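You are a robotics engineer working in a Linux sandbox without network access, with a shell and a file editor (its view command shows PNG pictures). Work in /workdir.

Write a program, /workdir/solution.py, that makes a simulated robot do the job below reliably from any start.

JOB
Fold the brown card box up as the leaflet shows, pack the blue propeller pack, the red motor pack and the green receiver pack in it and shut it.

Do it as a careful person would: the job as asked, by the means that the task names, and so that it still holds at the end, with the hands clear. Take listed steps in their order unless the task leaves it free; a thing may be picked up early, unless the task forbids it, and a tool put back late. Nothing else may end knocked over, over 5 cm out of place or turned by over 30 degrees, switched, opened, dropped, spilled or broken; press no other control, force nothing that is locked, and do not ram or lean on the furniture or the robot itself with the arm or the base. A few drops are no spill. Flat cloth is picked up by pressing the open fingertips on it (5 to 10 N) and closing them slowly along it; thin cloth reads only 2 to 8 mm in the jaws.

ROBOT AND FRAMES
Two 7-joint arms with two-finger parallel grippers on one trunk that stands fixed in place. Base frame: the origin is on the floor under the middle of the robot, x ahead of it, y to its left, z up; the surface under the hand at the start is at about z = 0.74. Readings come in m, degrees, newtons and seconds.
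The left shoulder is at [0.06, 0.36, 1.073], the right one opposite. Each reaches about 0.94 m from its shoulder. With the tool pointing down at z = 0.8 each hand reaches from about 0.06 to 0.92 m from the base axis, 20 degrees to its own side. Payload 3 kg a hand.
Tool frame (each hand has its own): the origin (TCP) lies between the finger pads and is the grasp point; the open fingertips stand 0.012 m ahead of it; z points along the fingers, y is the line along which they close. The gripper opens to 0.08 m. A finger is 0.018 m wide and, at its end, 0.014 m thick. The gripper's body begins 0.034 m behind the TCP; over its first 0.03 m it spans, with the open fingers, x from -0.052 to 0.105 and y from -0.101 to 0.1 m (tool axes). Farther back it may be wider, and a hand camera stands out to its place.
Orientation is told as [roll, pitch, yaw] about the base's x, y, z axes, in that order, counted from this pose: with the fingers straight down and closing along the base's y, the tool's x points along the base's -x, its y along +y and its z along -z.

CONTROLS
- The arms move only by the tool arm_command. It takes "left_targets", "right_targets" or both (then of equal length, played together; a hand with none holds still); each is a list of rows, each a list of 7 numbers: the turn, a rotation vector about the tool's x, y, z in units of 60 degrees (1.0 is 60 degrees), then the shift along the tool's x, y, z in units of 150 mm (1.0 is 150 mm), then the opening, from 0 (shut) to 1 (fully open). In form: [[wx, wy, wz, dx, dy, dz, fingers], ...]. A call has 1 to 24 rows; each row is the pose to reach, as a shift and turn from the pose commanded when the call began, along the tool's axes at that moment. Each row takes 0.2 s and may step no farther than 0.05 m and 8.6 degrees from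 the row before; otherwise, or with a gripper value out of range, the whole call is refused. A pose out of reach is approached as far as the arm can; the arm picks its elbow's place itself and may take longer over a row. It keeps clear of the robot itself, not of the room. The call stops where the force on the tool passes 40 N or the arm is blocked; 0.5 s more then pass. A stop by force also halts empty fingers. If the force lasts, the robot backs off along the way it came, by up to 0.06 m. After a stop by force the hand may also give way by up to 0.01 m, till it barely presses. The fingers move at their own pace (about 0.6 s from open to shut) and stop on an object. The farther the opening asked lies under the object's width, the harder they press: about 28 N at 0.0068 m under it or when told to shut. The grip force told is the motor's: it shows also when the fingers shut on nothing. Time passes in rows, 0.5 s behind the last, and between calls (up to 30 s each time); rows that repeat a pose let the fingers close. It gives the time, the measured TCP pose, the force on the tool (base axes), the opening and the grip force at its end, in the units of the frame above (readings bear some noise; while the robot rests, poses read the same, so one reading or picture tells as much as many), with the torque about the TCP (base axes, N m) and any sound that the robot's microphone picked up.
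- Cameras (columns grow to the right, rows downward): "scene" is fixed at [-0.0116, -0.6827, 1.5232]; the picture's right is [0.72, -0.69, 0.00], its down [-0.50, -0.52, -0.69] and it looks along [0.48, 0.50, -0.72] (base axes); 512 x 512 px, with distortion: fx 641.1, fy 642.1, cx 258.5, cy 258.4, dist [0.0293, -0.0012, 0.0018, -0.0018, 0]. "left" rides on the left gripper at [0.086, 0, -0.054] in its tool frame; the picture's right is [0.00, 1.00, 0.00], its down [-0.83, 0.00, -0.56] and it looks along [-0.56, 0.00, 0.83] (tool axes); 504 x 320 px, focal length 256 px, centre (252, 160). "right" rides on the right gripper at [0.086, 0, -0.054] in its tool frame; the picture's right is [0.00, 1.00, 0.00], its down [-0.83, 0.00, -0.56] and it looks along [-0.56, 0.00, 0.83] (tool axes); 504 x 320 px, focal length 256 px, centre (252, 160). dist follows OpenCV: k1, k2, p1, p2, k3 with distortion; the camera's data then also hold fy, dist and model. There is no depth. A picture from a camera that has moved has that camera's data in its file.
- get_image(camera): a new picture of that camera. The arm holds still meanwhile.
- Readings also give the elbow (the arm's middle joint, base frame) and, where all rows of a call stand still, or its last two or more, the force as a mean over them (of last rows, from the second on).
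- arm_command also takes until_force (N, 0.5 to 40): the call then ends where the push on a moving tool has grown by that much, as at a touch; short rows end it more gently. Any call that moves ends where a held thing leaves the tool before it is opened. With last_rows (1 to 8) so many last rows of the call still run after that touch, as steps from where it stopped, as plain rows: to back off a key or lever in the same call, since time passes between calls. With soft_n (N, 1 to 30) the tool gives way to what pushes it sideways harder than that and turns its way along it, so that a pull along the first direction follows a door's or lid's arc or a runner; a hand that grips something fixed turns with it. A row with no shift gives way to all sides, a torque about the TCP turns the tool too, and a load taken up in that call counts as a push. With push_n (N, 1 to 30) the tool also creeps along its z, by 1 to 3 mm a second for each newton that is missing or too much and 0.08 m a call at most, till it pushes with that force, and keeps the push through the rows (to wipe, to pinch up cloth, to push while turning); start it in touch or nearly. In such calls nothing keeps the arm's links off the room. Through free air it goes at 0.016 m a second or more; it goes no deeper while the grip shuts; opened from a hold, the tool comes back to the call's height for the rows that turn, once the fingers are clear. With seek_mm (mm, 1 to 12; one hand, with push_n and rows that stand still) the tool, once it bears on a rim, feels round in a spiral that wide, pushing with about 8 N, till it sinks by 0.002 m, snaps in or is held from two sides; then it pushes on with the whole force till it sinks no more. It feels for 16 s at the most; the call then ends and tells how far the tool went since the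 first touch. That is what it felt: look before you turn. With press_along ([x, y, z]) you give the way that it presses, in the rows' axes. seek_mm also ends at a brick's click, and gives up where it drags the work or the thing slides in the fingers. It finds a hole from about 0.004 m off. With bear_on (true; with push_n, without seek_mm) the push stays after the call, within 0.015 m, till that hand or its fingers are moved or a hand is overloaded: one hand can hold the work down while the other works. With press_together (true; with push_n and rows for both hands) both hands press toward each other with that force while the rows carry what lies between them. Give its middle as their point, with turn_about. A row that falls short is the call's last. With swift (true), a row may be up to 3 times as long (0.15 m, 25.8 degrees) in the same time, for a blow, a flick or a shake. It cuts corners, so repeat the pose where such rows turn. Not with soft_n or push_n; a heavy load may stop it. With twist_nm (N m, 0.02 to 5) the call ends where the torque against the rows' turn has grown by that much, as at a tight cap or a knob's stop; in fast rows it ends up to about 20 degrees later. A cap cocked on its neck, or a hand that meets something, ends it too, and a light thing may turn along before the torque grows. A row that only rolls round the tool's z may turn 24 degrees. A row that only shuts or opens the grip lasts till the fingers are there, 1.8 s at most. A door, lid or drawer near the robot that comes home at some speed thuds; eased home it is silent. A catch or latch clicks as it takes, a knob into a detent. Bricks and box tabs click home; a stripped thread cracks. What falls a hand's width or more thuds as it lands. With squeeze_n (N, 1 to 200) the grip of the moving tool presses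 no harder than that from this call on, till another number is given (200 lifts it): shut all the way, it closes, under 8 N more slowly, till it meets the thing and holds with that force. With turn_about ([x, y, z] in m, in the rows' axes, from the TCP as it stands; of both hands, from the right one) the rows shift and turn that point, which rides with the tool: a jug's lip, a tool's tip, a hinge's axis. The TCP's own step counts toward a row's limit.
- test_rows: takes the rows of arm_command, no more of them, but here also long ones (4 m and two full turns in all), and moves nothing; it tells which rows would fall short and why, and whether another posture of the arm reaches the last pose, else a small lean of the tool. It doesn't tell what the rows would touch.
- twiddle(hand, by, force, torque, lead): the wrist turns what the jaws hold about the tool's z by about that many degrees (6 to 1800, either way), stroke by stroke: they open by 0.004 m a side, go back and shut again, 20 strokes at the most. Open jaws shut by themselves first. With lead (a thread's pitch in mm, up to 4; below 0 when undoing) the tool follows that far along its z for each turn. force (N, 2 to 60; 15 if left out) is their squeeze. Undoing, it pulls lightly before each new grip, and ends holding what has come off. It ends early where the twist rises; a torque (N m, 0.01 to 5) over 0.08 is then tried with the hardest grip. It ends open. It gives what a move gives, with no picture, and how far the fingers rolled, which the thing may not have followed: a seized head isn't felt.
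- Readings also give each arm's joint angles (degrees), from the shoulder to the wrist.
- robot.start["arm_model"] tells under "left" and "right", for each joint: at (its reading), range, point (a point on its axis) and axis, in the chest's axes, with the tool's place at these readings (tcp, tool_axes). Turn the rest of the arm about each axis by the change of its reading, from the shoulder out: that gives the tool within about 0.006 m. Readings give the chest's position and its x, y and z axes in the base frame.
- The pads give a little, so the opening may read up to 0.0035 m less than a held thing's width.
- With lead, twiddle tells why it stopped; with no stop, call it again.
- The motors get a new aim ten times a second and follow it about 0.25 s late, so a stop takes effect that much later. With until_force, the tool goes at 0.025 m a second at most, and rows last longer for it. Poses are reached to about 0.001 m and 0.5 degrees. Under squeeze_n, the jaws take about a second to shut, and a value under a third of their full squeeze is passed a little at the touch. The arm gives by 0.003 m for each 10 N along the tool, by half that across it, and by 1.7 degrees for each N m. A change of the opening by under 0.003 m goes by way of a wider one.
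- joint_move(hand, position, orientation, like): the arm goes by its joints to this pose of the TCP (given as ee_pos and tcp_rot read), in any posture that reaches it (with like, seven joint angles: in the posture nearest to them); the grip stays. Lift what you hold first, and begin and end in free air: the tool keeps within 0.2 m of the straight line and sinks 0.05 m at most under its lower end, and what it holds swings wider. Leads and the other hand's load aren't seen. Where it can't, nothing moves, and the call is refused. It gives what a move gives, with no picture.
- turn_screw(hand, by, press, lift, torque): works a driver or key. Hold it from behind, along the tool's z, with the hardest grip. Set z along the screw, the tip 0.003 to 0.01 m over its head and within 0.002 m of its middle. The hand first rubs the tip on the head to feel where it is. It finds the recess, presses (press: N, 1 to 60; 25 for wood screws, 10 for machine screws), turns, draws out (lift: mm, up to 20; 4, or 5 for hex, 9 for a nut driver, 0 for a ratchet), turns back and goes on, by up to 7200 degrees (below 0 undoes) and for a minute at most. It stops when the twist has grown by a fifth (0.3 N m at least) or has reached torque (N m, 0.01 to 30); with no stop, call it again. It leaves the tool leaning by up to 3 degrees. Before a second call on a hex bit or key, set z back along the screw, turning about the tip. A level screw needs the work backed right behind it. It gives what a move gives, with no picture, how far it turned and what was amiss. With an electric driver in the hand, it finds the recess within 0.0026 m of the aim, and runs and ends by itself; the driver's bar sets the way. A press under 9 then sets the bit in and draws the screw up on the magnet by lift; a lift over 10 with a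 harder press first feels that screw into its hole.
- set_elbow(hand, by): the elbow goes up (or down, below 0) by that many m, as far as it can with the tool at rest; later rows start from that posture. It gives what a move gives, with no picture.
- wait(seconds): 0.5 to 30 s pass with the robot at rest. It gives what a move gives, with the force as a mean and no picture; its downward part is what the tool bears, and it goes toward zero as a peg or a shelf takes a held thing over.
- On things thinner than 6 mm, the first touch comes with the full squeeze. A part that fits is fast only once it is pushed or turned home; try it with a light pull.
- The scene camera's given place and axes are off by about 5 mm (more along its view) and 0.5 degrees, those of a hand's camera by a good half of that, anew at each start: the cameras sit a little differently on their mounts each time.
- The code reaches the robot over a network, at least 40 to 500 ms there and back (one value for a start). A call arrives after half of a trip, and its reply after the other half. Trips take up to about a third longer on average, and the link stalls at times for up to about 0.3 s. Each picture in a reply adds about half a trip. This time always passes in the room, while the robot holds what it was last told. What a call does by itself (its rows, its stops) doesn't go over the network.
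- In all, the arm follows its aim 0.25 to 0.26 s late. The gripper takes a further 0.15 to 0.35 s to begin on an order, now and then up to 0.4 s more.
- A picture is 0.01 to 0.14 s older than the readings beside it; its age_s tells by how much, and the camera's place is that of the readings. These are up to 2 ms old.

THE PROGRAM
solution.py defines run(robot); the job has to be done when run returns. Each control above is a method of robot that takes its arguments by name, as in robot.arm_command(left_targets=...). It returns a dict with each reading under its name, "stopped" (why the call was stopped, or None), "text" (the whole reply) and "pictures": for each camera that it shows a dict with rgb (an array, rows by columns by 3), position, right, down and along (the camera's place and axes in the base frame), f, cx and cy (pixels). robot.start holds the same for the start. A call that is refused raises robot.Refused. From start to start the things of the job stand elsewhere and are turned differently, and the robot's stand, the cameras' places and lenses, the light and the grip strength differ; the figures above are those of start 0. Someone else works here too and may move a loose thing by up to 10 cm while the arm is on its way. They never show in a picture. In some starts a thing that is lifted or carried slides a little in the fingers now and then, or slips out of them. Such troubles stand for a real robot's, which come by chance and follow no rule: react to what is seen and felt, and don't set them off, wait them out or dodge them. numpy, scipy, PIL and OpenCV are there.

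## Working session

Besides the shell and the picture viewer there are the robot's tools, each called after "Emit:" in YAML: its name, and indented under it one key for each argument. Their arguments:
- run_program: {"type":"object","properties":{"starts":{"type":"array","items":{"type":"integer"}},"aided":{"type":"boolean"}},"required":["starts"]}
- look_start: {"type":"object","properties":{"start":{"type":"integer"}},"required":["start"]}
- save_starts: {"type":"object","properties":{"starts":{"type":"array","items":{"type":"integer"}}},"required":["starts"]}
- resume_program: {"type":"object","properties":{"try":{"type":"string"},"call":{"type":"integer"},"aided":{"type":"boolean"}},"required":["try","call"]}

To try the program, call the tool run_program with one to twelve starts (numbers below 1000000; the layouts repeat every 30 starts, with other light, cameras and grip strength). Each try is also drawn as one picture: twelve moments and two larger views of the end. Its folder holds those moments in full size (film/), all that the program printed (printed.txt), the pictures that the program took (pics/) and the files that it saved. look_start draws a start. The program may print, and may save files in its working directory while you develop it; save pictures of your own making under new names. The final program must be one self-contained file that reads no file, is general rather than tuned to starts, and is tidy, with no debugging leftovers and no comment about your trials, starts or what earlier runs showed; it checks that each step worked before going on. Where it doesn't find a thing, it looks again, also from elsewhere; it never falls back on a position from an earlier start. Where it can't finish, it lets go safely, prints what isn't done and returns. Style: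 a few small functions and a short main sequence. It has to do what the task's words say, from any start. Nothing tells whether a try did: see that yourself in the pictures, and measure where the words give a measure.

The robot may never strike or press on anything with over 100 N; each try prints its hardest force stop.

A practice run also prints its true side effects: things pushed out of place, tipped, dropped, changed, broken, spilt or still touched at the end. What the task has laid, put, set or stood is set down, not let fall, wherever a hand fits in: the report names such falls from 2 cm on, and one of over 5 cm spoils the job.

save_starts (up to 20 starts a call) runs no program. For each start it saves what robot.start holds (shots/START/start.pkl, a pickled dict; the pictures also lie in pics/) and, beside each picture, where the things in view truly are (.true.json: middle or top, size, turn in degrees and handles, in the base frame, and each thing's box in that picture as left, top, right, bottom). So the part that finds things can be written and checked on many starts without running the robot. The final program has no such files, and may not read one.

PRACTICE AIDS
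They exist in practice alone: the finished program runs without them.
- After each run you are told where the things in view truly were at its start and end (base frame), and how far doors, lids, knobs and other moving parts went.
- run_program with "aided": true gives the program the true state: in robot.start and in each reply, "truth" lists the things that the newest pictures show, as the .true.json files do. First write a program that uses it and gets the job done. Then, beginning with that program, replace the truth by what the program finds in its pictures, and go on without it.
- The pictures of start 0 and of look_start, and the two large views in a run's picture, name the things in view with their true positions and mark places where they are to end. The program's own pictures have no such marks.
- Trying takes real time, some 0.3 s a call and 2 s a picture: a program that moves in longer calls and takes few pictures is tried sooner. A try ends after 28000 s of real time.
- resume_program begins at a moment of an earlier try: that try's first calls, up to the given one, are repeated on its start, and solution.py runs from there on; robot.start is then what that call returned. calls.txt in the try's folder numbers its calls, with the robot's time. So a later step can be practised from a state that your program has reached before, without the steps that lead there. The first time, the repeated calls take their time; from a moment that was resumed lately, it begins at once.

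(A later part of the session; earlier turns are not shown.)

```bash
cd /workdir; ls; ls runs | tail -15; cat src/main.py
```

```text
__pycache__
dev
fin.sh
mk.sh
old
parts.py
pics
runs
shots
solution.py
src
start0
140_start270
141_start270
142_start270
143_start312
143_start313
143_start314
143_start315
143_start316
143_start317
143_start318
143_start319
143_start320
143_start321
143_start322
143_start323


# ---------------------------------------------------------------- packing

GRIP_Z, CARRY_Z = 10, 76
GRIPPER = vec(*[(x, y, -34) for x in (-30, 30) for y in (-102, -50, 50, 102)], (-52, 0, -70), (105, -20, -40), (105, 20, -40))
Hold = namedtuple("Hold", "shift turn width rise lean", defaults=[0])


def outline(spot):
    """Points over the rectangle that something covers on the table."""
    return vec(*[spot.point(x * spot.size[0], y * spot.size[1]) for x, y in product(np.linspace(-0.5, 0.5, 5), repeat=2)])


def distances(points, spot):
    """How far each point lies outside of that rectangle."""
    return (np.abs(spot.local(points)[:, :2]) - np.divide(spot.size[:2], 2)).max(axis=1)


def inside(box, margin=0):
    return box.sub(0, -2, 0, vec(140, 160) - margin)


def hand_at(spot, hold):
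    return spot.sub(hold.shift, 0, hold.turn, (18, hold.width + 46))


def room(eyes, pack, spot, hold):
    """How much room the left hand has when it holds the pack so at that spot."""
    hand = hand_at(spot, hold)
    if not -150 < (hand.yaw + 180) % 360 - 180 < 66:
        return -100
    pose = hand.tip(0, 0, GRIP_Z + hold.rise)
    x, y, z = eyes.leaflet.local(pose.place + GRIPPER @ pose.axes.T).T
    taken = np.vstack([outline(hand), outline(spot)])
    walls = distances(outline(hand), inside(eyes.box))
    return min(np.maximum(0.5 * z - 0.866 * x, np.abs(y) - LEAFLET / 2).min(), TABLE_BACK - x.max(),
               np.linalg.norm(pose.place[:2] - SHOULDER["left"]) - 295, max(walls.min(), 4 - walls.max(), 4 * (GRIP_Z + hold.rise - WALL)),
               *[10 + distances(taken, at).min() for other, at in eyes.packs.items() if other != pack])


def best_hold(eyes, pack):
    spot = eyes.packs[pack]
    length, width, top = spot.size
    highest = top - (20 if top > WALL else 25)
    rises = {part: np.clip(top - 20 - (0.4 - part) * polar(pack.size[0], spot.slope)[1], top - 48, highest).clip(0) for part in (0, -0.25, 0.25)}
    holds = [Hold(part * length, turn, width, rise, polar(min(spot.slope, 20), turn)[0]) for part, rise in rises.items() for turn in (0, 180)]
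    holds += [Hold(0, turn, length, rises[0]) for turn in (90, -90) if length < 60 and spot.slope < 10]
    return max(holds, key=lambda hold: min(20, room(eyes, pack, spot, hold)) - abs(hold.shift) / 4 - hold.width / 8
               - 8 * eyes.hindered[pack, hold.shift, hold.width])


def holds_it(arms, hold):
    return abs(arms.pose("left").gap - hold.width) < 7


def find_pack(arms, eyes, pack):
    """Looks for a pack from high over several parts of the table."""
    beside = max(60, eyes.leaflet.origin[1] + 300 - eyes.box.origin[1])
    for x, y, yaw, lean in ((20, beside, 0, 10), (20, beside, 0, 24), (20, 60, 0, 20), (20, beside + 70, 0, 14), (100, 90, ACROSS["left"], 0)):
        view = work_line(eyes).tip(x, y, 250 - x / 2, yaw, 80, (lean, 0))
        arms.go("left", raised(arms.aim["left"], CARRY_Z + 20), level(view, CARRY_Z + 60), view, rest=1)
        if eyes.see_pack(pack):
            return
    if not eyes.see_leaning(pack):
        raise Trouble(f"the {pack.name} was not found")


def come_over(arms, eyes, pack):
    """Comes over a pack and looks whether it is still there."""
    for _ in range(4):
        spot = eyes.packs[pack]
        over = hand_at(spot, best_hold(eyes, pack)).tip(0, 0, max(CARRY_Z, spot.size[2] + 20), gap=80)
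        arms.go("left", raised(arms.aim["left"], CARRY_Z), drawn_in(eyes.box, over), over, rest=1)
        if not eyes.see_pack(pack):
            find_pack(arms, eyes, pack)
        if np.linalg.norm(eyes.packs[pack].origin - spot.origin) < 15:
            return
    raise Trouble(f"the {pack.name} does not keep its place")


def drag(arms, eyes, pack):
    """Presses lightly on a pack that lies too near the tray's walls for the fingers, and draws it away from them."""
    start, top = eyes.box.local(eyes.packs[pack].origin)[:2], eyes.packs[pack].size[2]
    beyond = np.abs(start) > (SIDE_X, WALL_Y)
    way = 30 * np.sign(start) * beyond if beyond.any() else (0, -15) - start
    arms.go("left", eyes.box.tip(*start, max(CARRY_Z, top + 20)), rest=4)
    arms.move(left=[eyes.box.tip(*start, GRIP_Z, pace=4)], rest=1, until_force=4)
    arms.go("left", arms.shifted("left", (0, 0, GIVE * (arms.force("left")[2] - 5))), rest=1)
    arms.move(left=[arms.shifted("left", eyes.box.axes @ (*way, 0), pace=4)], rest=1, push_n=4)


def pick(arms, eyes, pack):
    """Grips the pack under the hand and lifts it."""
    hold = best_hold(eyes, pack)
    hand, gap = hand_at(eyes.packs[pack], hold), hold.width + np.clip(room(eyes, pack, eyes.packs[pack], hold), 8, 14)
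    arms.go("left", *[hand.tip(0, 0, z + hold.rise, gap=gap, pace=pace) for z, pace in ((CARRY_Z, 40), (62, 10))], rest=1)
    if arms.move(left=[hand.tip(0, 0, GRIP_Z + hold.rise, gap=gap, pace=5)], rest=1, until_force=10):
        eyes.hindered[pack, hold.shift, hold.width] += 1
        raise Trouble(f"the fingers met something on their way round the {pack.name}")
    arms.grip("left", 0)
    if holds_it(arms, hold):
        arms.go("left", level(arms.aim["left"], 36 + hold.rise)._replace(pace=10))
    if not holds_it(arms, hold):
        raise Trouble(f"the {pack.name} is not in the fingers")
    return hold


def set_down(arms, eyes, pack, hold, spot, height):
    """Carries the held pack at `height` to the spot, lowers it till it stands, lets go and looks where it is."""
    def at(z, pace):
        return hand_at(spot, hold).tip(0, 0, z, lean=(hold.lean, 0), pace=pace)

    arms.go("left", raised(arms.aim["left"], height + hold.rise)._replace(pace=20), at(height + hold.rise, 25), rest=1)
    if not holds_it(arms, hold):
        raise Trouble(f"the {pack.name} slipped out of the fingers")
    arms.move(left=[at(GRIP_Z + 14 + hold.rise, 10), at(GRIP_Z - 2, 3)], rest=1, until_force=6)
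    arms.grip("left", hold.width + 7)
    arms.go("left", raised(arms.aim["left"], CARRY_Z)._replace(pace=20))
    if not eyes.see_pack(pack):
        find_pack(arms, eyes, pack)


def free_berths(eyes, pack):
    """The pack's berths at which the other packs leave room for it and the fingers."""
    others = np.vstack([outline(spot) for other, spot in eyes.packs.items() if other != pack])
    return [berth for berth in pack.berths if distances(others, eyes.box.sub(*berth, 0, vec(*pack.size) + (0, 36, 0))).min() > 0]


def on_floor(eyes, pack):
    """Whether the pack lies on the tray's floor, clear of the lid's wings and flap."""
    spot = eyes.packs[pack]
    return spot.slope < 10 and spot.size[2] < 45 and distances(outline(spot), inside(eyes.box, (13, 10))).max() < 0


def stowed(eyes, pack):
    return on_floor(eyes, pack) and all(on_floor(eyes, later) or free_berths(eyes, later) for later in PACKS[PACKS.index(pack) + 1:])


def stow(arms, eyes, pack):
    """Lays a pack in a berth; a long one that had to be taken by its ends is first laid beside the tray, for a new grip."""
    arms.go("right", eyes.box.tip(40, -350, HIGH + 45, 0, 80, (24, -10)))
    come_over(arms, eyes, pack)
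    spot, hindered = eyes.packs[pack], sum(count for (each, *_), count in eyes.hindered.items() if each == pack)
    if distances(outline(spot), inside(eyes.box)).min() < 35 and room(eyes, pack, spot, best_hold(eyes, pack)) < 3 + 6 * hindered:
        return drag(arms, eyes, pack)
    hold = pick(arms, eyes, pack)
    x, y, yaw = (*(free_berths(eyes, pack) or pack.berths)[0], 0) if hold.width < 50 else (20, 138, ACROSS["left"])
    set_down(arms, eyes, pack, hold, eyes.box.sub(x, y, yaw - hold.turn, eyes.packs[pack].size), CARRY_Z)


def in_the_way(spot, lane):
    return any(distances(outline(spot), part).min() < 0 for part in lane)


def put_aside(arms, eyes, pack, lane):
    """Moves a pack to a free spot beside the leaflet where each pack can still be gripped."""
    def ease(spot):
        eyes.packs[pack] = spot
        return sum(min(17, room(eyes, each, at, hold if each == pack else best_hold(eyes, each))) for each, at in eyes.packs.items())

    come_over(arms, eyes, pack)
    hold, start = pick(arms, eyes, pack), eyes.packs[pack]
    spots = [eyes.leaflet.sub(x, y, yaw - hold.turn, start.size)
             for yaw, x, y in product((-90, 0), range(50, -121, -10), range(280, 381, 10))]
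    spots = [spot for spot in spots if not in_the_way(spot, lane) and eyes.leaflet.local(outline(spot))[:, 1].max() < TABLE_LEFT]
    eyes.packs[pack] = max(spots, key=ease, default=start)
    set_down(arms, eyes, pack, hold, eyes.packs[pack], CARRY_Z if eyes.box.fold["far side"] > STARTED else 42)


def clear_lane(arms, eyes, goal, parts):
    """Tells whether the box's way to `goal` is free, or else moves a pack out of it; `parts` are the room that the box needs."""
    way = ((eyes.box.toward(goal, 0.5), 44), (goal, 0))
    lane = [frame.sub(0, 0, 0, np.subtract(part, less)) for frame, less in way for part in parts]
    for pack in sorted(PACKS, key=lambda pack: -eyes.packs[pack].origin[0]):
        if in_the_way(eyes.packs[pack], lane):
            put_aside(arms, eyes, pack, lane)
            return False
    return True


# ---------------------------------------------------------------- the job

BLANK_ROOM, TRAY_ROOM = ((275, 312), (205, 456)), ((190, 256),)


def work_line(eyes):
    """The box's place brought onto the line, in front of the leaflet, along which the hands have room all round it."""
    return Frame(eyes.leaflet.origin[0] - 188, eyes.box.origin[1], 0)


def blank_goal(eyes):
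    """Where both arms reach all round the blank, and it needs the least room from the packs."""
    x = work_line(eyes).origin[0]
    corners = np.vstack([outline(spot) for spot in eyes.packs.values()])
    free = min(corners[np.abs(corners[:, 0] - x) < 105, 1], default=1000) - 234
    return Frame(x, max(np.interp(x, (366, 414, 464, 514), (-90, -150, -180, -160)), min(eyes.box.origin[1], free, -20)), 0)


def blank_error(eyes):
    goal = blank_goal(eyes)
    return max(abs(goal.local(eyes.box.point(0, y))[0]) for y in (158, -325)), goal.local(eyes.box.origin)[1]


def blank_placed(eyes):
    (across, along), slack = blank_error(eyes), 3 if eyes.box.fold["far side"] > STARTED else 1
    return eyes.box.fold["front wall"] > 20 or (across < 7 * slack and -12 * slack < along < 8 * slack)


def place_blank(arms, eyes):
    box, goal, (across, along) = eyes.box, blank_goal(eyes), blank_error(eyes)
    if not clear_lane(arms, eyes, goal, BLANK_ROOM):
        return
    if across < 20 and along < -12:
        shove_blank(arms, box, -along)
    else:
        square_blank(arms, box, goal.sub(0, min(along, 0)))


def tray_goal(eyes):
    """Where both arms reach the lid."""
    x = work_line(eyes).origin[0]
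    return Frame(x, max(np.interp(x, (380, 410, 464, 514), (15, -85, -60, -20)), eyes.box.origin[1]), 0)


def lid_lifted(eyes, least=7):
    return eyes.box.fold["back wall"] + 0.8 * eyes.box.fold["lid"] > least


def tray_placed(eyes):
    error = max(np.linalg.norm(tray_goal(eyes).local(eyes.box.point(0, y)) - (0, y, 0)) for y in (0, -300))
    return eyes.box.fold["flap"] > 35 or error < (30 if lid_lifted(eyes) else 14)


def place_tray(arms, eyes):
    goal = tray_goal(eyes)
    if clear_lane(arms, eyes, goal, TRAY_ROOM):
        slide(arms, eyes.box, goal)


def shut(arms, eyes):
    swing_lid(arms, eyes.box)
    if not eyes.see_box({"back wall": 91, "lid": 61}, ["left"]):
        raise Trouble("the box was not seen with its lid ajar")
    tuck_flap(arms, eyes.box)


Step = namedtuple("Step", "name act done expect tries", defaults=[{}, 4])


def folding(act, args, least, expect):
    """A step that is done once the first panel in `expect` stands at that angle at least."""
    panel = next(iter(expect))
    return Step(f"fold the {panel} to {expect[panel]} degrees", lambda arms, eyes: act(arms, eyes.box, *args),
                lambda eyes: eyes.box.fold[panel] > least, expect)


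TRAY = [Step("lay the blank straight", place_blank, blank_placed, tries=12),
        *[folding(start_side, [side], STARTED, {f"{name} side": 19}) for side, name in SIDES],
        *[folding(fold_side, [side], 50, {f"{name} side": 63}) for side, name in SIDES],
        *[folding(fold_ear, [side, end], 60, {f"{name} {part} ear": 90}) for end, part in ENDS for side, name in SIDES[::-1]],
        folding(raise_front, [], 21, {"front wall": 33, "wall top": 17, "inner wall": 4})]
LOCK = [Step("lock the front wall", lambda arms, eyes: lock_front(arms, eyes.box), lambda eyes: eyes.arms.clicks > 1 and eyes.box.fold["front wall"] > 82,
             {"front wall": 90, "wall top": 85, "inner wall": 95, "far side": 90, "near side": 90}, 2)]
COVER = [Step("draw the tray along", place_tray, tray_placed, tries=7),
         Step("turn up the flap's edge", lambda arms, eyes: start_flap(arms, eyes.box),
              lambda eyes: eyes.box.fold["flap"] > STARTED or lid_lifted(eyes), {"flap": 20}),
         Step("lift the lid", lambda arms, eyes: lift_lid(arms, eyes.box), lid_lifted, {"back wall": 9, "lid": 3}),
         Step("fold the back wall", lambda arms, eyes: raise_back(arms, eyes.box), partial(lid_lifted, least=20), {"back wall": 32, "lid": 3, "flap": 8}),
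         *[folding(start_wing, [side], STARTED, {f"{name} wing": 19, "back wall": 28}) for side, name in SIDES],
         *[folding(fold_wing, [side], 70, {f"{name} wing": 90, "flap": 8, "back wall": 24}) for side, name in SIDES],
         folding(fold_flap, [], 35, {"flap": 56, "back wall": 30})]
PACKING = [Step(f"pack the {pack.name}", partial(stow, pack=pack), partial(stowed, pack=pack), tries=7) for pack in PACKS]
SHUTTING = [Step("shut the lid", shut, lambda eyes: eyes.box.fold["lid"] > 82, {"back wall": 88, "lid": 91, "flap": 87})]


def let_go(arms):
    """Sets down a pack that is still held, and opens the fingers a little where they hold something."""
    if arms.aim["left"].gap == 0 and arms.pose("left").gap > 14:
        arms.move(left=[level(arms.aim["left"], GRIP_Z - 2)._replace(pace=8)], until_force=6)
    for hand in HANDS:
        gap = arms.pose(hand).gap
        arms.move(**{hand: [arms.shifted(hand, gap=min(80, gap + 14) if gap > 0.8 else 0)]}, rest=1, squeeze_n=200)


def stand_back(arms, eyes, lid_up=False, higher=0):
    """Brings the hands to where their cameras see the whole box."""
    line, (height, view) = work_line(eyes), (HIGH + 20, HIGH + 45) if lid_up else (CLEAR, HIGH)
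    try:
        travel(arms, line, height, **{hand: line.tip(22, LANE[hand], view + higher, 0, 80, (24, 0)) for hand in HANDS})
    finally:
        for hand in HANDS:
            if fingertips(arms.pose(hand))[2] > TABLE + HIGH - 20:
                arms.unwind(hand)


def look_over(arms, eyes, expect):
    """Stands back and looks at the box, if need be again and from higher up."""
    for higher in (0, 10, 70, 130):
        try:
            stand_back(arms, eyes, lid_lifted(eyes) or "back wall" in expect, higher)
            if eyes.see_box(expect):
                return
        except Trouble as trouble:
            print(f"While standing back: {trouble}")
    raise Trouble("the box was not found")


def work(arms, eyes, steps):
    """Does the first step that is not done yet and looks at the outcome, unless it was felt, till all are done."""
    tries = Counter()
    while step := next((step for step in steps if not step.done(eyes)), None):
        tries[step.name] += 1
        if tries[step.name] > step.tries:
            raise Trouble(f"could not {step.name}")
        try:
            felt = step.act(arms, eyes)
        except Trouble as trouble:
            print(f"While trying to {step.name}: {trouble}")
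            felt = let_go(arms)
        eyes.believe(eyes.folded(step.expect if felt else {}))
        look_over(arms, eyes, {} if felt else step.expect)


def survey(arms, eyes):
    """Finds the things from high up, and then views the blank from two more ways with each hand to set the cameras right."""
    for y in (-60, -10, -110, -60):
        high = {hand: Frame(390, y, 0).tip(0, 1.15 * LANE[hand], 290, 0, 80, (20, 0)) for hand in HANDS}
        arms.both(**{hand: [arms.shifted(hand, (420 - arms.aim[hand].place[0], 0, 0)), high[hand]] for hand in HANDS}, rest=1)
        if not eyes.find_things(views := eyes.views()):
            continue
        arms.both(**{hand: [work_line(eyes).tip(25, LANE[hand], HIGH - 30, ACROSS[hand], 80)] for hand in HANDS}, rest=1)
        views += eyes.views()
        stand_back(arms, eyes)
        if eyes.find_things(views + eyes.views()):
            break
    else:
        raise Trouble("the blank and the leaflet were not found")
    for pack in PACKS:
        if pack not in eyes.packs:
            find_pack(arms, eyes, pack)


def run(robot):
    arms = Arms(robot)
    eyes = Eyes(arms)
    to_do = {"fold up the tray": TRAY, "lock the front wall": LOCK, "crease the lid": COVER, "pack the packs": PACKING, "shut the box": SHUTTING}
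    try:
        survey(arms, eyes)
        for name in list(to_do):
            work(arms, eyes, to_do[name])
            del to_do[name]
        print("The box is folded, packed and shut.")
    except (Trouble, robot.Refused) as trouble:
        let_go(arms)
        arms.move(**{hand: [raised(arms.aim[hand], CLEAR + 30)] for hand in HANDS})
        print(f"Stopped: {trouble}. Not done: {', '.join(to_do)}.")
```

```bash
cd /workdir; cat src/motion.py src/fold.py
```

```text
"""Fold a card mailer box, pack three packs in it and shut it.

Lengths are in mm and angles in degrees.  The box's own frame has its origin on the table under the
middle of the base, x across the box (away from the robot), y toward the front wall and z up.
"""
import re
from collections import Counter, namedtuple
from contextlib import suppress
from functools import partial
from itertools import product

import cv2
import numpy as np
from scipy.ndimage import gaussian_filter1d
from scipy.spatial.transform import Rotation

HANDS = ("left", "right")
DOWN = np.diag([-1.0, 1.0, -1.0])
TABLE, CLEAR = 740.0, 90.0
ARM_GIVE = np.array([0.15, 0.15, 0.3])
Pose = namedtuple("Pose", "place axes gap pace", defaults=[40.0])


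class Trouble(Exception):
    """A step did not come out as it should."""


def vec(*values):
    return np.array(values, float)


def turn(axis, angle):
    return Rotation.from_euler(axis, angle, degrees=True).as_matrix()


def polar(radius, angle):
    return radius * vec(np.cos(np.radians(angle)), np.sin(np.radians(angle)))


# ---------------------------------------------------------------- arms

class Arms:
    """Moves the hands through poses given in the base frame."""

    def __init__(self, robot):
        self.robot, self.reading, self.clicks = robot, robot.start, 0
        self.aim = {hand: self.pose(hand) for hand in HANDS}

    def note(self, reading):
        self.reading = reading
        self.clicks += reading["text"].count("click")

    def pose(self, hand):
        r = self.reading
        return Pose(1000 * vec(*r[hand + "_ee_pos"]), turn("xyz", r[hand + "_tcp_rot"]) @ DOWN,
                    float(np.clip(1000 * r[hand + "_gripper_width"], 0, 80)))

    def force(self, hand):
        return vec(*self.reading.get(hand + "_mean force", self.reading[hand + "_ft_force"]))

    def look(self, camera):
        return self.robot.get_image(camera=camera)["pictures"][camera]

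    def between(self, paths):
        """Cuts the hands' ways into rows, so that both hands reach each of their poses together."""
        last, rows = {hand: self.aim[hand] for hand in paths}, {hand: [] for hand in paths}
        for index in range(max(map(len, paths.values()))):
            goals = {hand: path[min(index, len(path) - 1)] for hand, path in paths.items()}
            spins = {h: Rotation.from_matrix(last[h].axes.T @ goal.axes).as_rotvec() for h, goal in goals.items()}
            count = max(max(1, np.linalg.norm(goal.place - last[h].place) / goal.pace, np.degrees(np.linalg.norm(spins[h])) / 8)
                        for h, goal in goals.items())
            for part in np.linspace(0, 1, int(np.ceil(count - 1e-6)) + 1)[1:]:
                for h, goal in goals.items():
                    rows[h].append(Pose(last[h].place + part * (goal.place - last[h].place),
                                        last[h].axes @ Rotation.from_rotvec(part * spins[h]).as_matrix(), goal.gap))
            last = goals
        return rows

    def row(self, hand, pose):
        start = self.aim[hand]
        spin = np.degrees(Rotation.from_matrix(start.axes.T @ pose.axes).as_rotvec())
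        return [*(spin / 60).tolist(), *(start.axes.T @ (pose.place - start.place) / 150).tolist(), pose.gap / 80]

    def play(self, paths, limits):
        """Sends one call of rows and tells why it was stopped, if it was."""
        rows = {hand + "_targets": [self.row(hand, pose) for pose in path] for hand, path in paths.items()}
        self.note(self.robot.arm_command(**rows, **limits))
        self.aim.update({hand: path[-1] for hand, path in paths.items()})
        short = max(np.linalg.norm(self.pose(hand).place - self.aim[hand].place) for hand in paths) > 15
        why = self.reading["stopped"] or ("out of reach" if short and "out of reach" in self.reading["text"] else None)
        if why:
            self.note(self.robot.wait(seconds=0.8))
        for hand in HANDS:
            pose, aim, force = self.pose(hand), self.aim[hand], self.force(hand)
            if why or np.linalg.norm(force) < 1.8 < np.linalg.norm(pose.place - aim.place):
                self.aim[hand] = Pose(pose.place - pose.axes @ (ARM_GIVE * (force @ pose.axes)), pose.axes, aim.gap)
        return why

    def move(self, rest=0, spare=3, **paths_and_limits):
        """Plays left=[poses] and right=[poses], each at its pace in mm a row, and tells why it was stopped, if it was.

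        After a jolt that has passed, both hands take up their poses again and the move goes on.
        """
        limits = {k: v for k, v in paths_and_limits.items() if k not in HANDS}
        paths = self.between({h: p for h, p in paths_and_limits.items() if h in HANDS})
        paths = {h: p + p[-1:] * rest for h, p in paths.items()}
        for first in range(0, max(map(len, paths.values())), 24):
            before = {h: [self.aim[h]._replace(pace=3)] for h in HANDS}
            why = self.play({h: p[first:first + 24] for h, p in paths.items()}, limits)
            if why and spare and re.search(r"held thing left|limit at [45]. N", why):
                row = re.search(r"row (\d+)", why)
                reached = first + max(0, int(row[1]) - 2) if row else first
                again = {h: [p[reached]._replace(pace=3), *p[reached + 1:]] for h, p in paths.items()}
                return self.move(spare=spare - 1, **{**before, **again}, **limits)
            if why:
                return why
        return None

    def both(self, **paths_and_options):
        why = self.move(**paths_and_options)
        if why:
            raise Trouble(f"a move was stopped: {why}")

    def go(self, hand, *poses, **options):
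        self.both(**{hand: poses}, **options)

    def shifted(self, hand, shift=(0, 0, 0), gap=None, pace=40):
        aim = self.aim[hand]
        return Pose(aim.place + shift, aim.axes, aim.gap if gap is None else gap, pace)

    def unwind(self, hand):
        """Brings an arm whose elbow has wandered to one side back to its first posture, with the hand where it is."""
        if abs(self.reading[hand + "_joint angles"][2]) > 45:
            with suppress(self.robot.Refused):
                self.note(self.robot.joint_move(hand=hand, position=self.reading[hand + "_ee_pos"], orientation=self.reading[hand + "_tcp_rot"],
                                                like=self.robot.start[hand + "_joint angles"]))
                self.aim[hand] = self.pose(hand)

    def grip(self, hand, gap, squeeze=200):
        """Opens or shuts the fingers, waits till they are there or bear on something, and tells their opening."""
        for _ in range(3):
            self.go(hand, self.shifted(hand, gap=gap), rest=1, squeeze_n=squeeze)
            if abs(self.pose(hand).gap - gap) < 1.5 or (gap == 0 and self.reading[hand + "_gripper_force"] > 5):
                break
        return self.pose(hand).gap


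class Frame:
    """A place and a turn on the table, with the size and slope of what lies there; poses of the fingertips are told in it."""

    def __init__(self, x, y, yaw, size=(0, 0, 0), slope=0):
        self.origin, self.yaw, self.axes, self.size, self.slope = vec(x, y, TABLE), yaw, turn("z", yaw), size, slope

    def point(self, x, y, z=0.0):
        return self.origin + self.axes @ (x, y, z)

    def local(self, points):
        return (points - self.origin) @ self.axes

    def sub(self, x, y, yaw=0, size=(0, 0, 0)):
        return Frame(*self.point(x, y)[:2], self.yaw + yaw, size)

    def toward(self, other, part):
        return Frame(*(self.origin + part * (other.origin - self.origin))[:2], self.yaw + part * (other.yaw - self.yaw))

    def tip(self, x, y, z, yaw=0, gap=0, lean=(0, 0), at=(0, 0), pace=40):
        """The pose that puts the point `at` of the fingertips' plane there; the wrist leans toward +x, +y."""
        axes = self.axes @ turn("y", lean[0]) @ turn("x", -lean[1]) @ turn("z", yaw) @ DOWN
        return Pose(self.point(x, y, z) - axes @ (*at, 12), axes, gap, pace)


# ---------------------------------------------------------------- folding

CARD, WALL, SIDE_X, WALL_Y, EAR_Y = 3.0, 51.0, 71.5, 86.5, 83.3
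INNER_Y, LID, WING_X, WING, FLAP = 144.4, 162.9, 67.2, 43.3, 43.2
ACROSS = {"left": -90, "right": 90}
AWAY = {"left": 1, "right": -1}
OTHER = {"left": "right", "right": "left"}
LANE = {"left": 100, "right": -190}
SIDES, ENDS = ((1, "far"), (-1, "near")), ((1, "front"), (-1, "back"))
SHOULDER = {"left": (60, 360), "right": (60, -360)}
HIGH, GIVE, STARTED = 170.0, 0.37, 13
LEAFLET, TABLE_LEFT, TABLE_BACK = 420.0, 392.0, 185.0


def fingertips(pose):
    return pose.place + 12 * pose.axes[:, 2]


def level(pose, height):
    """The pose straight over or under this one with the fingertips at that height."""
    return pose._replace(place=pose.place + (0, 0, TABLE + height - fingertips(pose)[2]), pace=45)


def raised(pose, height):
    return max(pose._replace(pace=45), level(pose, height), key=lambda choice: choice.place[2])


def drawn_in(box, pose):
    """The pose brought toward the robot till the wrist may rise without meeting the shelf over the table's back."""
    return pose._replace(place=pose.place - (max(0, pose.place[0] - box.origin[0] - 130), 0, 0))


def travel(arms, box, height=CLEAR, **goals):
    """Brings the hands up, apart and over their new poses, so that they only turn where they are clear of each other."""
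    def aside(hand, pose):
        x, y, z = box.local(pose.place)
        return pose._replace(place=box.point(np.clip(x, -20, 80), AWAY[hand] * max(AWAY[hand] * y, abs(LANE[hand])), z))

    paths = {}
    for hand, goal in goals.items():
        low, goal = raised(arms.aim[hand], CLEAR), raised(goal, height)
        start = raised(drawn_in(box, low), height)
        paths[hand] = [arms.shifted(hand, (0, 0, 8), pace=8), low, drawn_in(box, low), start, aside(hand, start), aside(hand, goal), goal]
    arms.both(**paths)


def pinning(spot, z=CARD, gap=80, lean=-22):
    """The pose that touches the card at `spot` and height z, with the wrist leaning out of the way."""
    return spot.tip(0, 0, z + 0.15 * abs(lean), 0, gap, (lean, 0))


def with_lid(box, hand, poses):
    """Both hands' ways up from these poses, along the arc of the spot where that hand holds the sprung lid down."""
    touch, sprung = poses[hand], box.fold["back wall"] + box.fold["lid"]
    reach = abs(touch.axes[1, 1]) * touch.gap / 2 + 10 - WALL_Y - box.local(fingertips(touch))[1]
    arc = [box.axes @ (0, *polar(reach, 180 - angle) + (reach, 25)) for angle in np.linspace(0, sprung + 6, 8)]
    return {each: [pose._replace(place=pose.place + shift, pace=12) for shift in arc] for each, pose in poses.items()}


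def let_lid_up(arms, box, hand):
    """Lets the lid rise again under that hand, and eases the tray, which has rocked up meanwhile, back onto the table."""
    arms.both(**with_lid(box, hand, arms.aim))
    travel(arms, box, HIGH + 20, left=box.tip(0, 135, 0), right=box.tip(0, -260, 0))
    arms.go("left", box.tip(0, 135, 100))
    arms.move(left=[box.tip(0, 135, 25, pace=5)], until_force=12)


def pin(arms, box, hand, touch, ready, force=(0, 0, 28), height=CLEAR):
    """Presses the box down at the pose `touch` till that hand bears `force`, while the other hand comes over the pose `ready`."""
    goals = {hand: touch, OTHER[hand]: ready}
    if box.fold["back wall"] > 6 and box.local(touch.place)[1] < -WALL_Y:
        ways = with_lid(box, hand, goals)
        travel(arms, box, HIGH + 20, **{each: way[-1] for each, way in ways.items()})
        arms.both(**{each: way[::-1] for each, way in ways.items()})
    else:
        travel(arms, box, height, **goals)
    steps = ((25, 45), (4, 11), (-1, 1.3), (-GIVE * (force[2] - 7), 2.5))
    arms.go(hand, *[touch._replace(place=touch.place + (0, 0, z), pace=pace) for z, pace in steps], rest=2)
    for _ in range(4):
        excess = arms.force(hand) - force
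        if (np.abs(excess) > (4, 4, 2.5)).any():
            arms.go(hand, arms.shifted(hand, GIVE * np.clip(excess, -10, 10) * (0.8, 0.8, 1)), rest=2)


def pin_end(arms, box, hand, y, ready, force=28, height=CLEAR, **how):
    pin(arms, box, hand, pinning(box.sub(0, y, ACROSS[hand]), **how), ready, (-2, 0, force), height)


def lowered(pose):
    return [pose._replace(place=pose.place + (0, 0, z), pace=pace) for z, pace in ((18, 45), (4, 8), (0, 2))]


def square_blank(arms, box, goal):
    """Pushes the flat blank sideways to `goal` by its edges, with one finger at each end."""
    front, back = (np.sign(goal.local(box.point(0, y))[0]) for y in (158, -325))
    choices = [(69, -325, 0)] if back > 0 else [(-69, -325, 25), (-130, -105, 25)][:1 if box.fold["near side"] > STARTED else 2]
    spots = {"left": (front * (SIDE_X + 9), 158, -24 * (goal.local(box.point(0, 158))[0] > 40)),
             "right": max(choices, key=lambda spot: np.linalg.norm(box.point(*spot[:2])[:2] - SHOULDER["right"]))}
    starts = {hand: box.tip(x + 9 * np.sign(x), y + 5 * AWAY[hand], 1.5 + 0.155 * abs(lean), lean=(lean, 0))
              for hand, (x, y, lean) in spots.items()}
    travel(arms, box, **starts)
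    arms.both(**{hand: lowered(start) for hand, start in starts.items()})
    arms.both(**{hand: [goal.tip(x, y, 1.5 + 0.155 * abs(lean), lean=(lean, 0), pace=8)] for hand, (x, y, lean) in spots.items()})


def shove_blank(arms, box, way):
    """Pushes the flat blank lengthwise by the end of its flap."""
    def fingers(y, z):
        return box.tip(0, y - WALL_Y - WALL - LID - FLAP, z, ACROSS["right"], 60, (0, -4), (-9, 0), 12)

    travel(arms, box, left=box.tip(0, 200, HIGH), right=fingers(-10, 0))
    arms.go("right", *lowered(fingers(-10, 2.5)), rest=1)
    height = 2.5
    for y in (*np.linspace(-6, way, 2 + int(way / 30)), way - 8):
        height += np.clip(max(TABLE + 1.3 - fingertips(arms.pose("right"))[2], GIVE * (arms.force("right")[2] - 3)), -1.5, 1.5)
        arms.go("right", fingers(y, height), rest=1)


def lift_edge(arms, hand, hinge, finger, length, force):
    """Slides a fingertip up to a flat panel's free edge, pushes it toward its crease and lifts it by friction.

    `finger` makes a pose of the tip's distance from the crease and its height.  Tells whether the edge was felt up to the top.
    """
    def go(*steps):
        poses = [finger(x, z)._replace(pace=pace) for x, z, pace in steps]
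        arms.go(hand, *[pose._replace(place=pose.place + (0, 0, low)) for pose in poses], rest=2)
        return arms.force(hand) @ hinge.axes

    skim = 1.5 if hinge.axes[0, 0] < -0.5 else 0.8  # from the robot's side the fingertip has to pass over the table's edge
    depth, low = -7.5, skim + 0.7
    push, _, bearing = go((length + 6, 20, 45), (length + 6, 3, 8), (length + 6, 0, 1.5))
    while push < force:
        depth, low = depth + 1.5, low + np.clip(max(GIVE * (bearing - 2.5), TABLE + skim - fingertips(arms.pose(hand))[2]), -1.5, 1.5)
        if depth > 22:
            raise Trouble("the card's edge was not felt")
        push, _, bearing = go((length - depth, 0, 1.5))
    arc = [polar(length, tilt) - (depth - (push - np.interp(tilt, (20, 50), (force, 7))) / 3.5, 0) for tilt in np.linspace(3, 50, 14)]
    return go(*[(x, z, 40) for x, z in arc])[0] > 3


def crack(arms, box, hand, touch, hinge, yaw, length, force):
    """Starts a fold with the side of the shut fingers while the other hand pins the card, and tells whether it was felt to give."""
    def finger(x, z):
        return hinge.tip(x, 0, z, yaw, 0, (np.clip(z / 2 - 4, -2, 12), 0), (polar(9, yaw)[0], 0), 6)

    pin(arms, box, OTHER[hand], touch, finger(length + 6, 0), hinge.axes @ (-force / 3, 0, 30))
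    felt = lift_edge(arms, hand, hinge, finger, length, force)
    arms.go(hand, *[finger(*polar(length, tilt) - (0, 2)) for tilt in np.linspace(50, 15, 7)], finger(length + 8, 10))
    return felt


def crack_across(arms, box, side, x, y, length):
    """Starts a fold at the far or the near side, pinning the card in line with the push."""
    if side > 0:
        return crack(arms, box, "right", pinning(box.sub(-35, y + 25), lean=-20), box.sub(x, y - 20), 0, length, 16)
    return crack(arms, box, "left", pinning(box.sub(35, y - 25), lean=25), box.sub(-x, y + 20, 180), 180, length, 16)


def crease(arms, box, hand, touch, side, hinge, y, length, angle, lean=0):
    """Folds a started panel at one side over to `angle` with a finger's pad, and lets it spring back."""
    def pad(x, z, pace=40):
        return box.tip(side * (hinge + x - 25), y, z + 0.15 * lean, ACROSS[hand], 50, (0, lean * AWAY[hand]), pace=pace)

    def pushing(tilt, pace=8):
        along = polar(length - 1.2, tilt) - (0, 10.8) if tilt < 90 else polar(length - 12, tilt)
        return pad(*along + polar(CARD / 2, tilt - 90) + (0, CARD / 2), pace)

    pin(arms, box, OTHER[hand], touch, pad(length + 5, 0))
    arms.go(hand, pad(length + 5, 26), pad(length + 5, 7, 8))
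    for part in np.array_split(np.arange(angle, 16, -8)[::-1], 2):
        arms.go(hand, *[pushing(tilt) for tilt in part], rest=1)
    arms.go(hand, pad(12, length - 8, 12), pad(12, 70))


def start_side(arms, box, side):
    return crack_across(arms, box, side, SIDE_X, 0, WALL)


def fold_side(arms, box, side):
    crease(arms, box, "left", pinning(box.sub(0, -155, ACROSS["right"])), side, SIDE_X, 20, WALL, 130)


def fold_ear(arms, box, side, end):
    """Sweeps one ear round and then pinches it toward its side wall, so that it comes to rest square."""
    def jaws(x, y, gap, z=35, pace=40):
        return box.tip(side * x, end * y, z, ACROSS[hand], gap, (0, 10 * AWAY[hand]), pace=pace)

    def behind(angle, z=35):
        hinge, radius = np.interp(angle, (110, 130), (78, SIDE_X)), np.interp(angle, (25, 70), (48, 40))
        along, facing = polar(1, 90 + angle), polar(1, angle)
        x, y = (hinge, EAR_Y) + radius * along + (CARD / 2 + np.abs(facing) @ (7, 9)) * facing
        gap = np.interp(angle, (35, 88, 108, 128, 145, 165), (0, 60, 60, 46, 33, 20))
        return jaws(x + 7 + gap / 2, y, gap, z)

    hand, pinned = ("left", -155) if end > 0 else ("left", -250) if side < 0 else ("right", 177)
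    pin_end(arms, box, OTHER[hand], pinned, jaws(117, 131, 0))
    arms.go(hand, jaws(117, 131, 0, pace=20), jaws(97, 131, 0, pace=10), *map(behind, (5, 20, 35, *np.linspace(41, 88, 9))), rest=2)
    arms.go(hand, *map(behind, np.linspace(94, 160, 12)), *[jaws(68, 47, gap) for gap in (20, 20, 15)], rest=2)
    arms.go(hand, *map(behind, np.linspace(155, 85, 8)), behind(85), behind(85, z=85))


def raise_front(arms, box):
    """Stands the front wall up by its far edge and lets it spring back."""
    def finger(y, z, lean=(0, 0), pace=8):
        return box.tip(0, y, z, ACROSS["left"], 0, lean, (-9, 0), pace)

    def around(radius, angle, lower=0):
        lean = np.interp(angle, (15, 45), (0, 24)), np.interp(angle, (25, 55, 95), (0, 17, 39))
        return finger(*(WALL_Y, CARD / 2 - lower) + polar(radius, angle), lean, 16)

    crack(arms, box, "left", pinning(box.sub(0, -26, ACROSS["right"]), lean=-10), box.sub(0, 133, 90), 180, 61, 8)
    arms.go("left", finger(199, 7), finger(187, 10), *[around(np.interp(a, (15, 25, 40), (102, 98, 97)), a, 12) for a in range(17, 56, 3)], rest=1)
    arms.go("left", *[around(86, a) for a in range(54, 100, 5)], rest=1)
    arms.go("left", *[around(88, a) for a in (85, 70, 55)], finger(160, 60, (22, 16), 16), finger(186, 60, (18, 12), 16), finger(190, 110, (18, 8), 16))


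def on_ears(box, angle, over=0, pace=4):
    """The right hand's pose on the two back ears when the side walls stand at that angle."""
    x, z = polar(42, angle) + polar(45, angle + 90)
    return box.tip(0, -84, z + over - np.interp(angle, (60, 90), (1.5, 3)), ACROSS["right"], 2 * (SIDE_X + x - 14), (0, -20), pace=pace)


def hold_sides(arms, box):
    """Draws both back ears down and together till the side walls stand upright."""
    arms.go("right", on_ears(box, 60, 16, 15), *[on_ears(box, angle) for angle in np.linspace(60, 90.5, 14)], rest=3)
    _, y, z = box.local(fingertips(arms.pose("right")))
    if arms.force("right")[2] < 6 or abs(z - 0.36 * (y + EAR_Y) - 45.4) > 2.5:
        raise Trouble("the side walls did not come upright")


def roll_front(arms, box):
    """Rolls the front wall over the ears and pinches its two halves together, while the right hand holds the side walls."""
    def jaws(inner, outer, z, pace=8):
        return box.tip(0, (inner + outer) / 2, z, 0, outer - inner, pace=pace)

    def leading(y, z, pace=8):
        return jaws(y + 14, y + 74, z, pace)

    def closing(*steps):
        return [jaws(*step) for step in steps for _ in range(2)]

    def trailing(y, z, gap, lean, pace=8):
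        return box.tip(0, y, z, 0, gap, (0, lean), (0, gap / 2), pace)

    travel(arms, box, 110, left=leading(190, 0), right=on_ears(box, 60))
    hold_sides(arms, box)
    if box.fold["wall top"] + box.fold["inner wall"] > 65:
        arms.go("left", trailing(150, 80, 80, 35, 30), trailing(135, 28, 80, 35, 15),
                *[trailing(*p) for p in ((120, 30, 80, 35), (100, 35, 76, 33), (89, 40, 62, 28), (92, 45, 55, 10))], rest=1)
    else:
        arms.go("left", leading(190, 52, 20), *[leading(*(WALL_Y, CARD / 2) + polar(max(89, 105 - a / 4), a)) for a in range(34, 91, 7)], rest=1)
        arms.go("left", *[leading(*p) for p in ((75, 90), (62, 89), (50, 87), (40, 83), (31, 76), (26, 68), (25, 61), (25, 56))], rest=1)
    arms.go("left", *closing((41.5, 95, 48), (45, 93, 41), (50, 91, 35), (54, 90, 28), (54, 90, 20), (54, 90, 12)), rest=2)
    arms.both(left=closing((59, 90, 12), (64, 90, 13), (69, 90, 15), (74, 90, 17), (78, 89, 19), (EAR_Y - 2, EAR_Y + 2, 19)),
              right=[on_ears(box, 90.5, 3), on_ears(box, 88.5, 5.5)], rest=2)
    arms.go("right", on_ears(box, 88.5, 30, 8))
    if arms.pose("left").gap > 25:
        raise Trouble("the front wall's halves did not come together")


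def lock_front(arms, box):
    """Rolls the front wall in and presses on it with the palm till both tabs click; the fingers' opening steers the tabs to their slots."""
    def press(gap, z):
        z = max(z, fingertips(arms.pose("left"))[2] - TABLE - 11)
        arms.move(left=[box.tip(0, EAR_Y, z, 0, gap, pace=2)], rest=3)

    roll_front(arms, box)
    for steps in (((8.6, 18), (8.6, 4), (8.6, -1)), ((13, 11), (13, 2), (13, -4), (9.8, -4), (6.6, -4), (3, -4)),
                  ((13, 11), (4, 12), (7.8, 12), (7.8, 4), (7.8, -1)), ((13, 11), (10, 6), (6, 5), (0, 4), (9, -1))) * 2:
        for step in steps:
            if arms.clicks < 2:
                press(*step)
    press(28, 8)
    if arms.clicks < 2:
        raise Trouble("the front wall's tabs did not click home")


def slide(arms, box, goal):
    """Draws the tray to `goal` by its front wall."""
    def jaws(frame, gap, pace=40):
        return frame.tip(0, EAR_Y, 30, 0, gap, pace=pace)

    travel(arms, box, left=jaws(box, 36))
    arms.go("left", jaws(box, 36, 15))
    if not 5 < arms.grip("left", 0, 15) < 16:
        raise Trouble("the front wall is not in the fingers")
    arms.go("left", jaws(goal, 0, 12), rest=2)
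    arms.grip("left", 36)


def lid_point(wall, lid, along, across=0):
    """Where (y, z) a point of the lid is, with the back wall and the lid folded by these angles."""
    y, z = (WALL_Y, CARD / 2) + polar(WALL, wall) + polar(along, wall + lid) + polar(across, wall + lid + 90)
    return -y, z


def start_flap(arms, box):
    """Turns the flap's edge up a little, so that a finger gets under the lid."""
    touch = pinning(box.sub(15, -200, ACROSS["left"]), lean=-10)
    return crack(arms, box, "right", touch, box.sub(15, -WALL_Y - WALL - LID, -90), 180, FLAP, 14)


def lift_lid(arms, box):
    """Lifts the lid by the flap's edge till it stays off the table."""
    def finger(radius, angle, pace=16):
        x, z = polar(radius, angle)
        return box.tip(0, -WALL_Y - x, z, ACROSS["right"], 64, (0, -np.interp(z, (0, 60), (18, 50))), (-9, 0), pace)

    way = [finger(np.interp(angle, (2, 16), (247, 238)), angle, 10) for angle in np.linspace(2, 58, 9)]
    pin_end(arms, box, "left", 76, finger(272, 2), 26, z=54, lean=-36)
    arms.go("right", *lowered(finger(272, 2)), finger(247, 2, 4), *way, rest=2)
    arms.go("right", *way[:0:-1], finger(280, 6), finger(290, 20))


def lead_flap(arms, box, *strokes):
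    """Takes the flap between the fingers and leads it; a stroke is their gap and the back wall's, the lid's and the fingers' angles on the way."""
    def fork(wall, lid, flap, heading, gap, out=-14, pace=15):
        y, z = lid_point(wall, lid, LID + polar(28, flap)[0], polar(28, flap)[1]) + polar(out, 180 - heading)
        return box.tip(30, y, z, 0, gap, (0, heading - 90), pace=pace)

    wall, lid, flap = (box.fold[name] for name in ("back wall", "lid", "flap"))
    pin_end(arms, box, "left", 76, fork(wall, lid, flap, 55, 56, 70), 26, 140, z=54, lean=-36)
    arms.go("right", fork(wall, lid, flap, 55, 56, 70, 40), fork(wall, lid, flap, 55, 56), rest=1)
    arms.go("right", *[fork(wall + (45 - wall) * k, lid + (8 - lid) * k, flap, 55, 56 - 46 * k) for k in np.linspace(0, 1, 12)], rest=2)
    for gap, way in strokes:
        arms.go("right", *[fork(wall, lid, heading - wall - lid, heading, gap) for wall, lid, heading in way], rest=2)
    arms.go("right", arms.shifted("right", -64 * arms.aim["right"].axes[:, 2], pace=30))


def raise_back(arms, box):
    """Stands the back wall up and lets it spring back."""
    way = [(wall, 10, max(55, wall - 5)) for wall in np.linspace(48, 92, 12)]
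    lead_flap(arms, box, (6, way), (10, way[::-1]), (50, [(30, 2, 55)]))


def start_wing(arms, box, side):
    felt = crack_across(arms, box, side, WING_X, -236, WING)
    let_lid_up(arms, box, "left" if side > 0 else "right")
    return felt


def fold_wing(arms, box, side):
    crease(arms, box, "left", pinning(box.sub(0, -330, ACROSS["right"]), gap=70), side, WING_X, -240, WING, 177, 17)
    let_lid_up(arms, box, "right")


def fold_flap(arms, box):
    """Creases the flap, bearing the lid down meanwhile, and lifts the lid again."""
    lead_flap(arms, box, (4, np.linspace((42, 8, 62), (11, 3, 129), 12)), (9, [(wall, 8, 110) for wall in range(18, 55, 6)]),
              (9, [(wall, 4, wall + 60) for wall in (48, 42, 36)]), (50, [(32, 2, 87)]))


def on_lid(box, wall, lid, along=151, across=-CARD / 2, pace=16):
    """The right hand's pose with its fingertips on the outside of the lid."""
    return box.tip(0, *lid_point(wall, lid, along, across), ACROSS["right"], 64, (0, -50), (-9, 0), pace)


def swing_lid(arms, box):
    """Pushes the lid up and over with the right hand, and holds it ajar."""
    def pushing(swing, *place):
        lid = max(box.fold["lid"], np.interp(swing, (35, 65), (0, 10)), swing - 91)
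        return on_lid(box, swing - lid, lid, *place)

    swing = box.fold["back wall"] + box.fold["lid"] - 8
    behind = pushing(swing + 8, 250, 25, 40)
    pin_end(arms, box, "left", 78, behind, 18, 180, z=54, lean=-38)
    arms.go("right", behind, pushing(swing, 215, -CARD / 2, 30), pushing(swing), rest=1)
    arms.go("right", *map(pushing, np.linspace(swing, 133, 24)), rest=1)
    arms.go("left", arms.shifted("left", box.axes @ (0, 8, 10), pace=6), arms.shifted("left", box.axes @ (0, 70, 30), pace=20),
            box.tip(0, 170, 150, 0, 34, (0, 34)))
    arms.go("right", *[pushing(swing)._replace(pace=8) for swing in np.linspace(137, 152, 5)], rest=1)


def tuck_flap(arms, box):
    """Takes the lid over with the left hand, bends the flap in behind the front wall and presses the lid shut."""
    def astride(lid, flap, inner=(-25, -CARD / 2), pace=5):
        """One fingertip's edge is on the flap; the other is at `inner`, told along and into the lid from the flap's crease."""
        outer = polar(22, flap) + polar(CARD / 2, flap - 90)
        gap, tilt = np.linalg.norm(outer - inner), np.degrees(np.arctan2(*(outer - inner)[::-1]))
        return box.tip(0, *lid_point(90, lid, *outer + (LID, 0)), 0, gap, (0, tilt + lid - 90), (0, gap / 2), pace)

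    def pressing(lid, lean, pace=3):
        gap = astride(lid, 106).gap
        return box.tip(0, *lid_point(90, lid, LID - 25, -CARD / 2), 0, gap, (0, lean), (0, -gap / 2), pace)

    def backing(away, z=47, pace=5):
        return box.tip(0, -WALL_Y - away, z, ACROSS["right"], 64, (0, -32), (-9, 0), pace)

    arms.go("left", astride(52, 49, (7, -17.5), 30), astride(62, 52, (-1, -13.5)), rest=1)
    arms.go("right", on_lid(box, 91, 61, 120, -20), backing(20, 117, 30), backing(20, pace=20), backing(0), rest=1)
    arms.go("left", *[astride(62, 52, inner) for inner in ((-3, -17), (-5, -20.5), (-8, -23), (-25, -10))], astride(62, 52), rest=1)
    arms.go("left", *[astride(62 + 3 * k, 52 + 54 * k) for k in np.linspace(0.1, 1, 10)], rest=2)
    arms.go("left", *[astride(lid, 106, pace=3) for lid in (69, 73, 77)], rest=2)
    if arms.force("left")[2] > 8:
        raise Trouble("the flap came down on the front wall")
    arms.go("left", pressing(78, 30), pressing(79.5, 24), pressing(82, 10), pressing(85, 0), pressing(89.3, -3, 2), rest=2)
    arms.both(left=[pressing(80, -3)], right=[backing(15, pace=3)])
```

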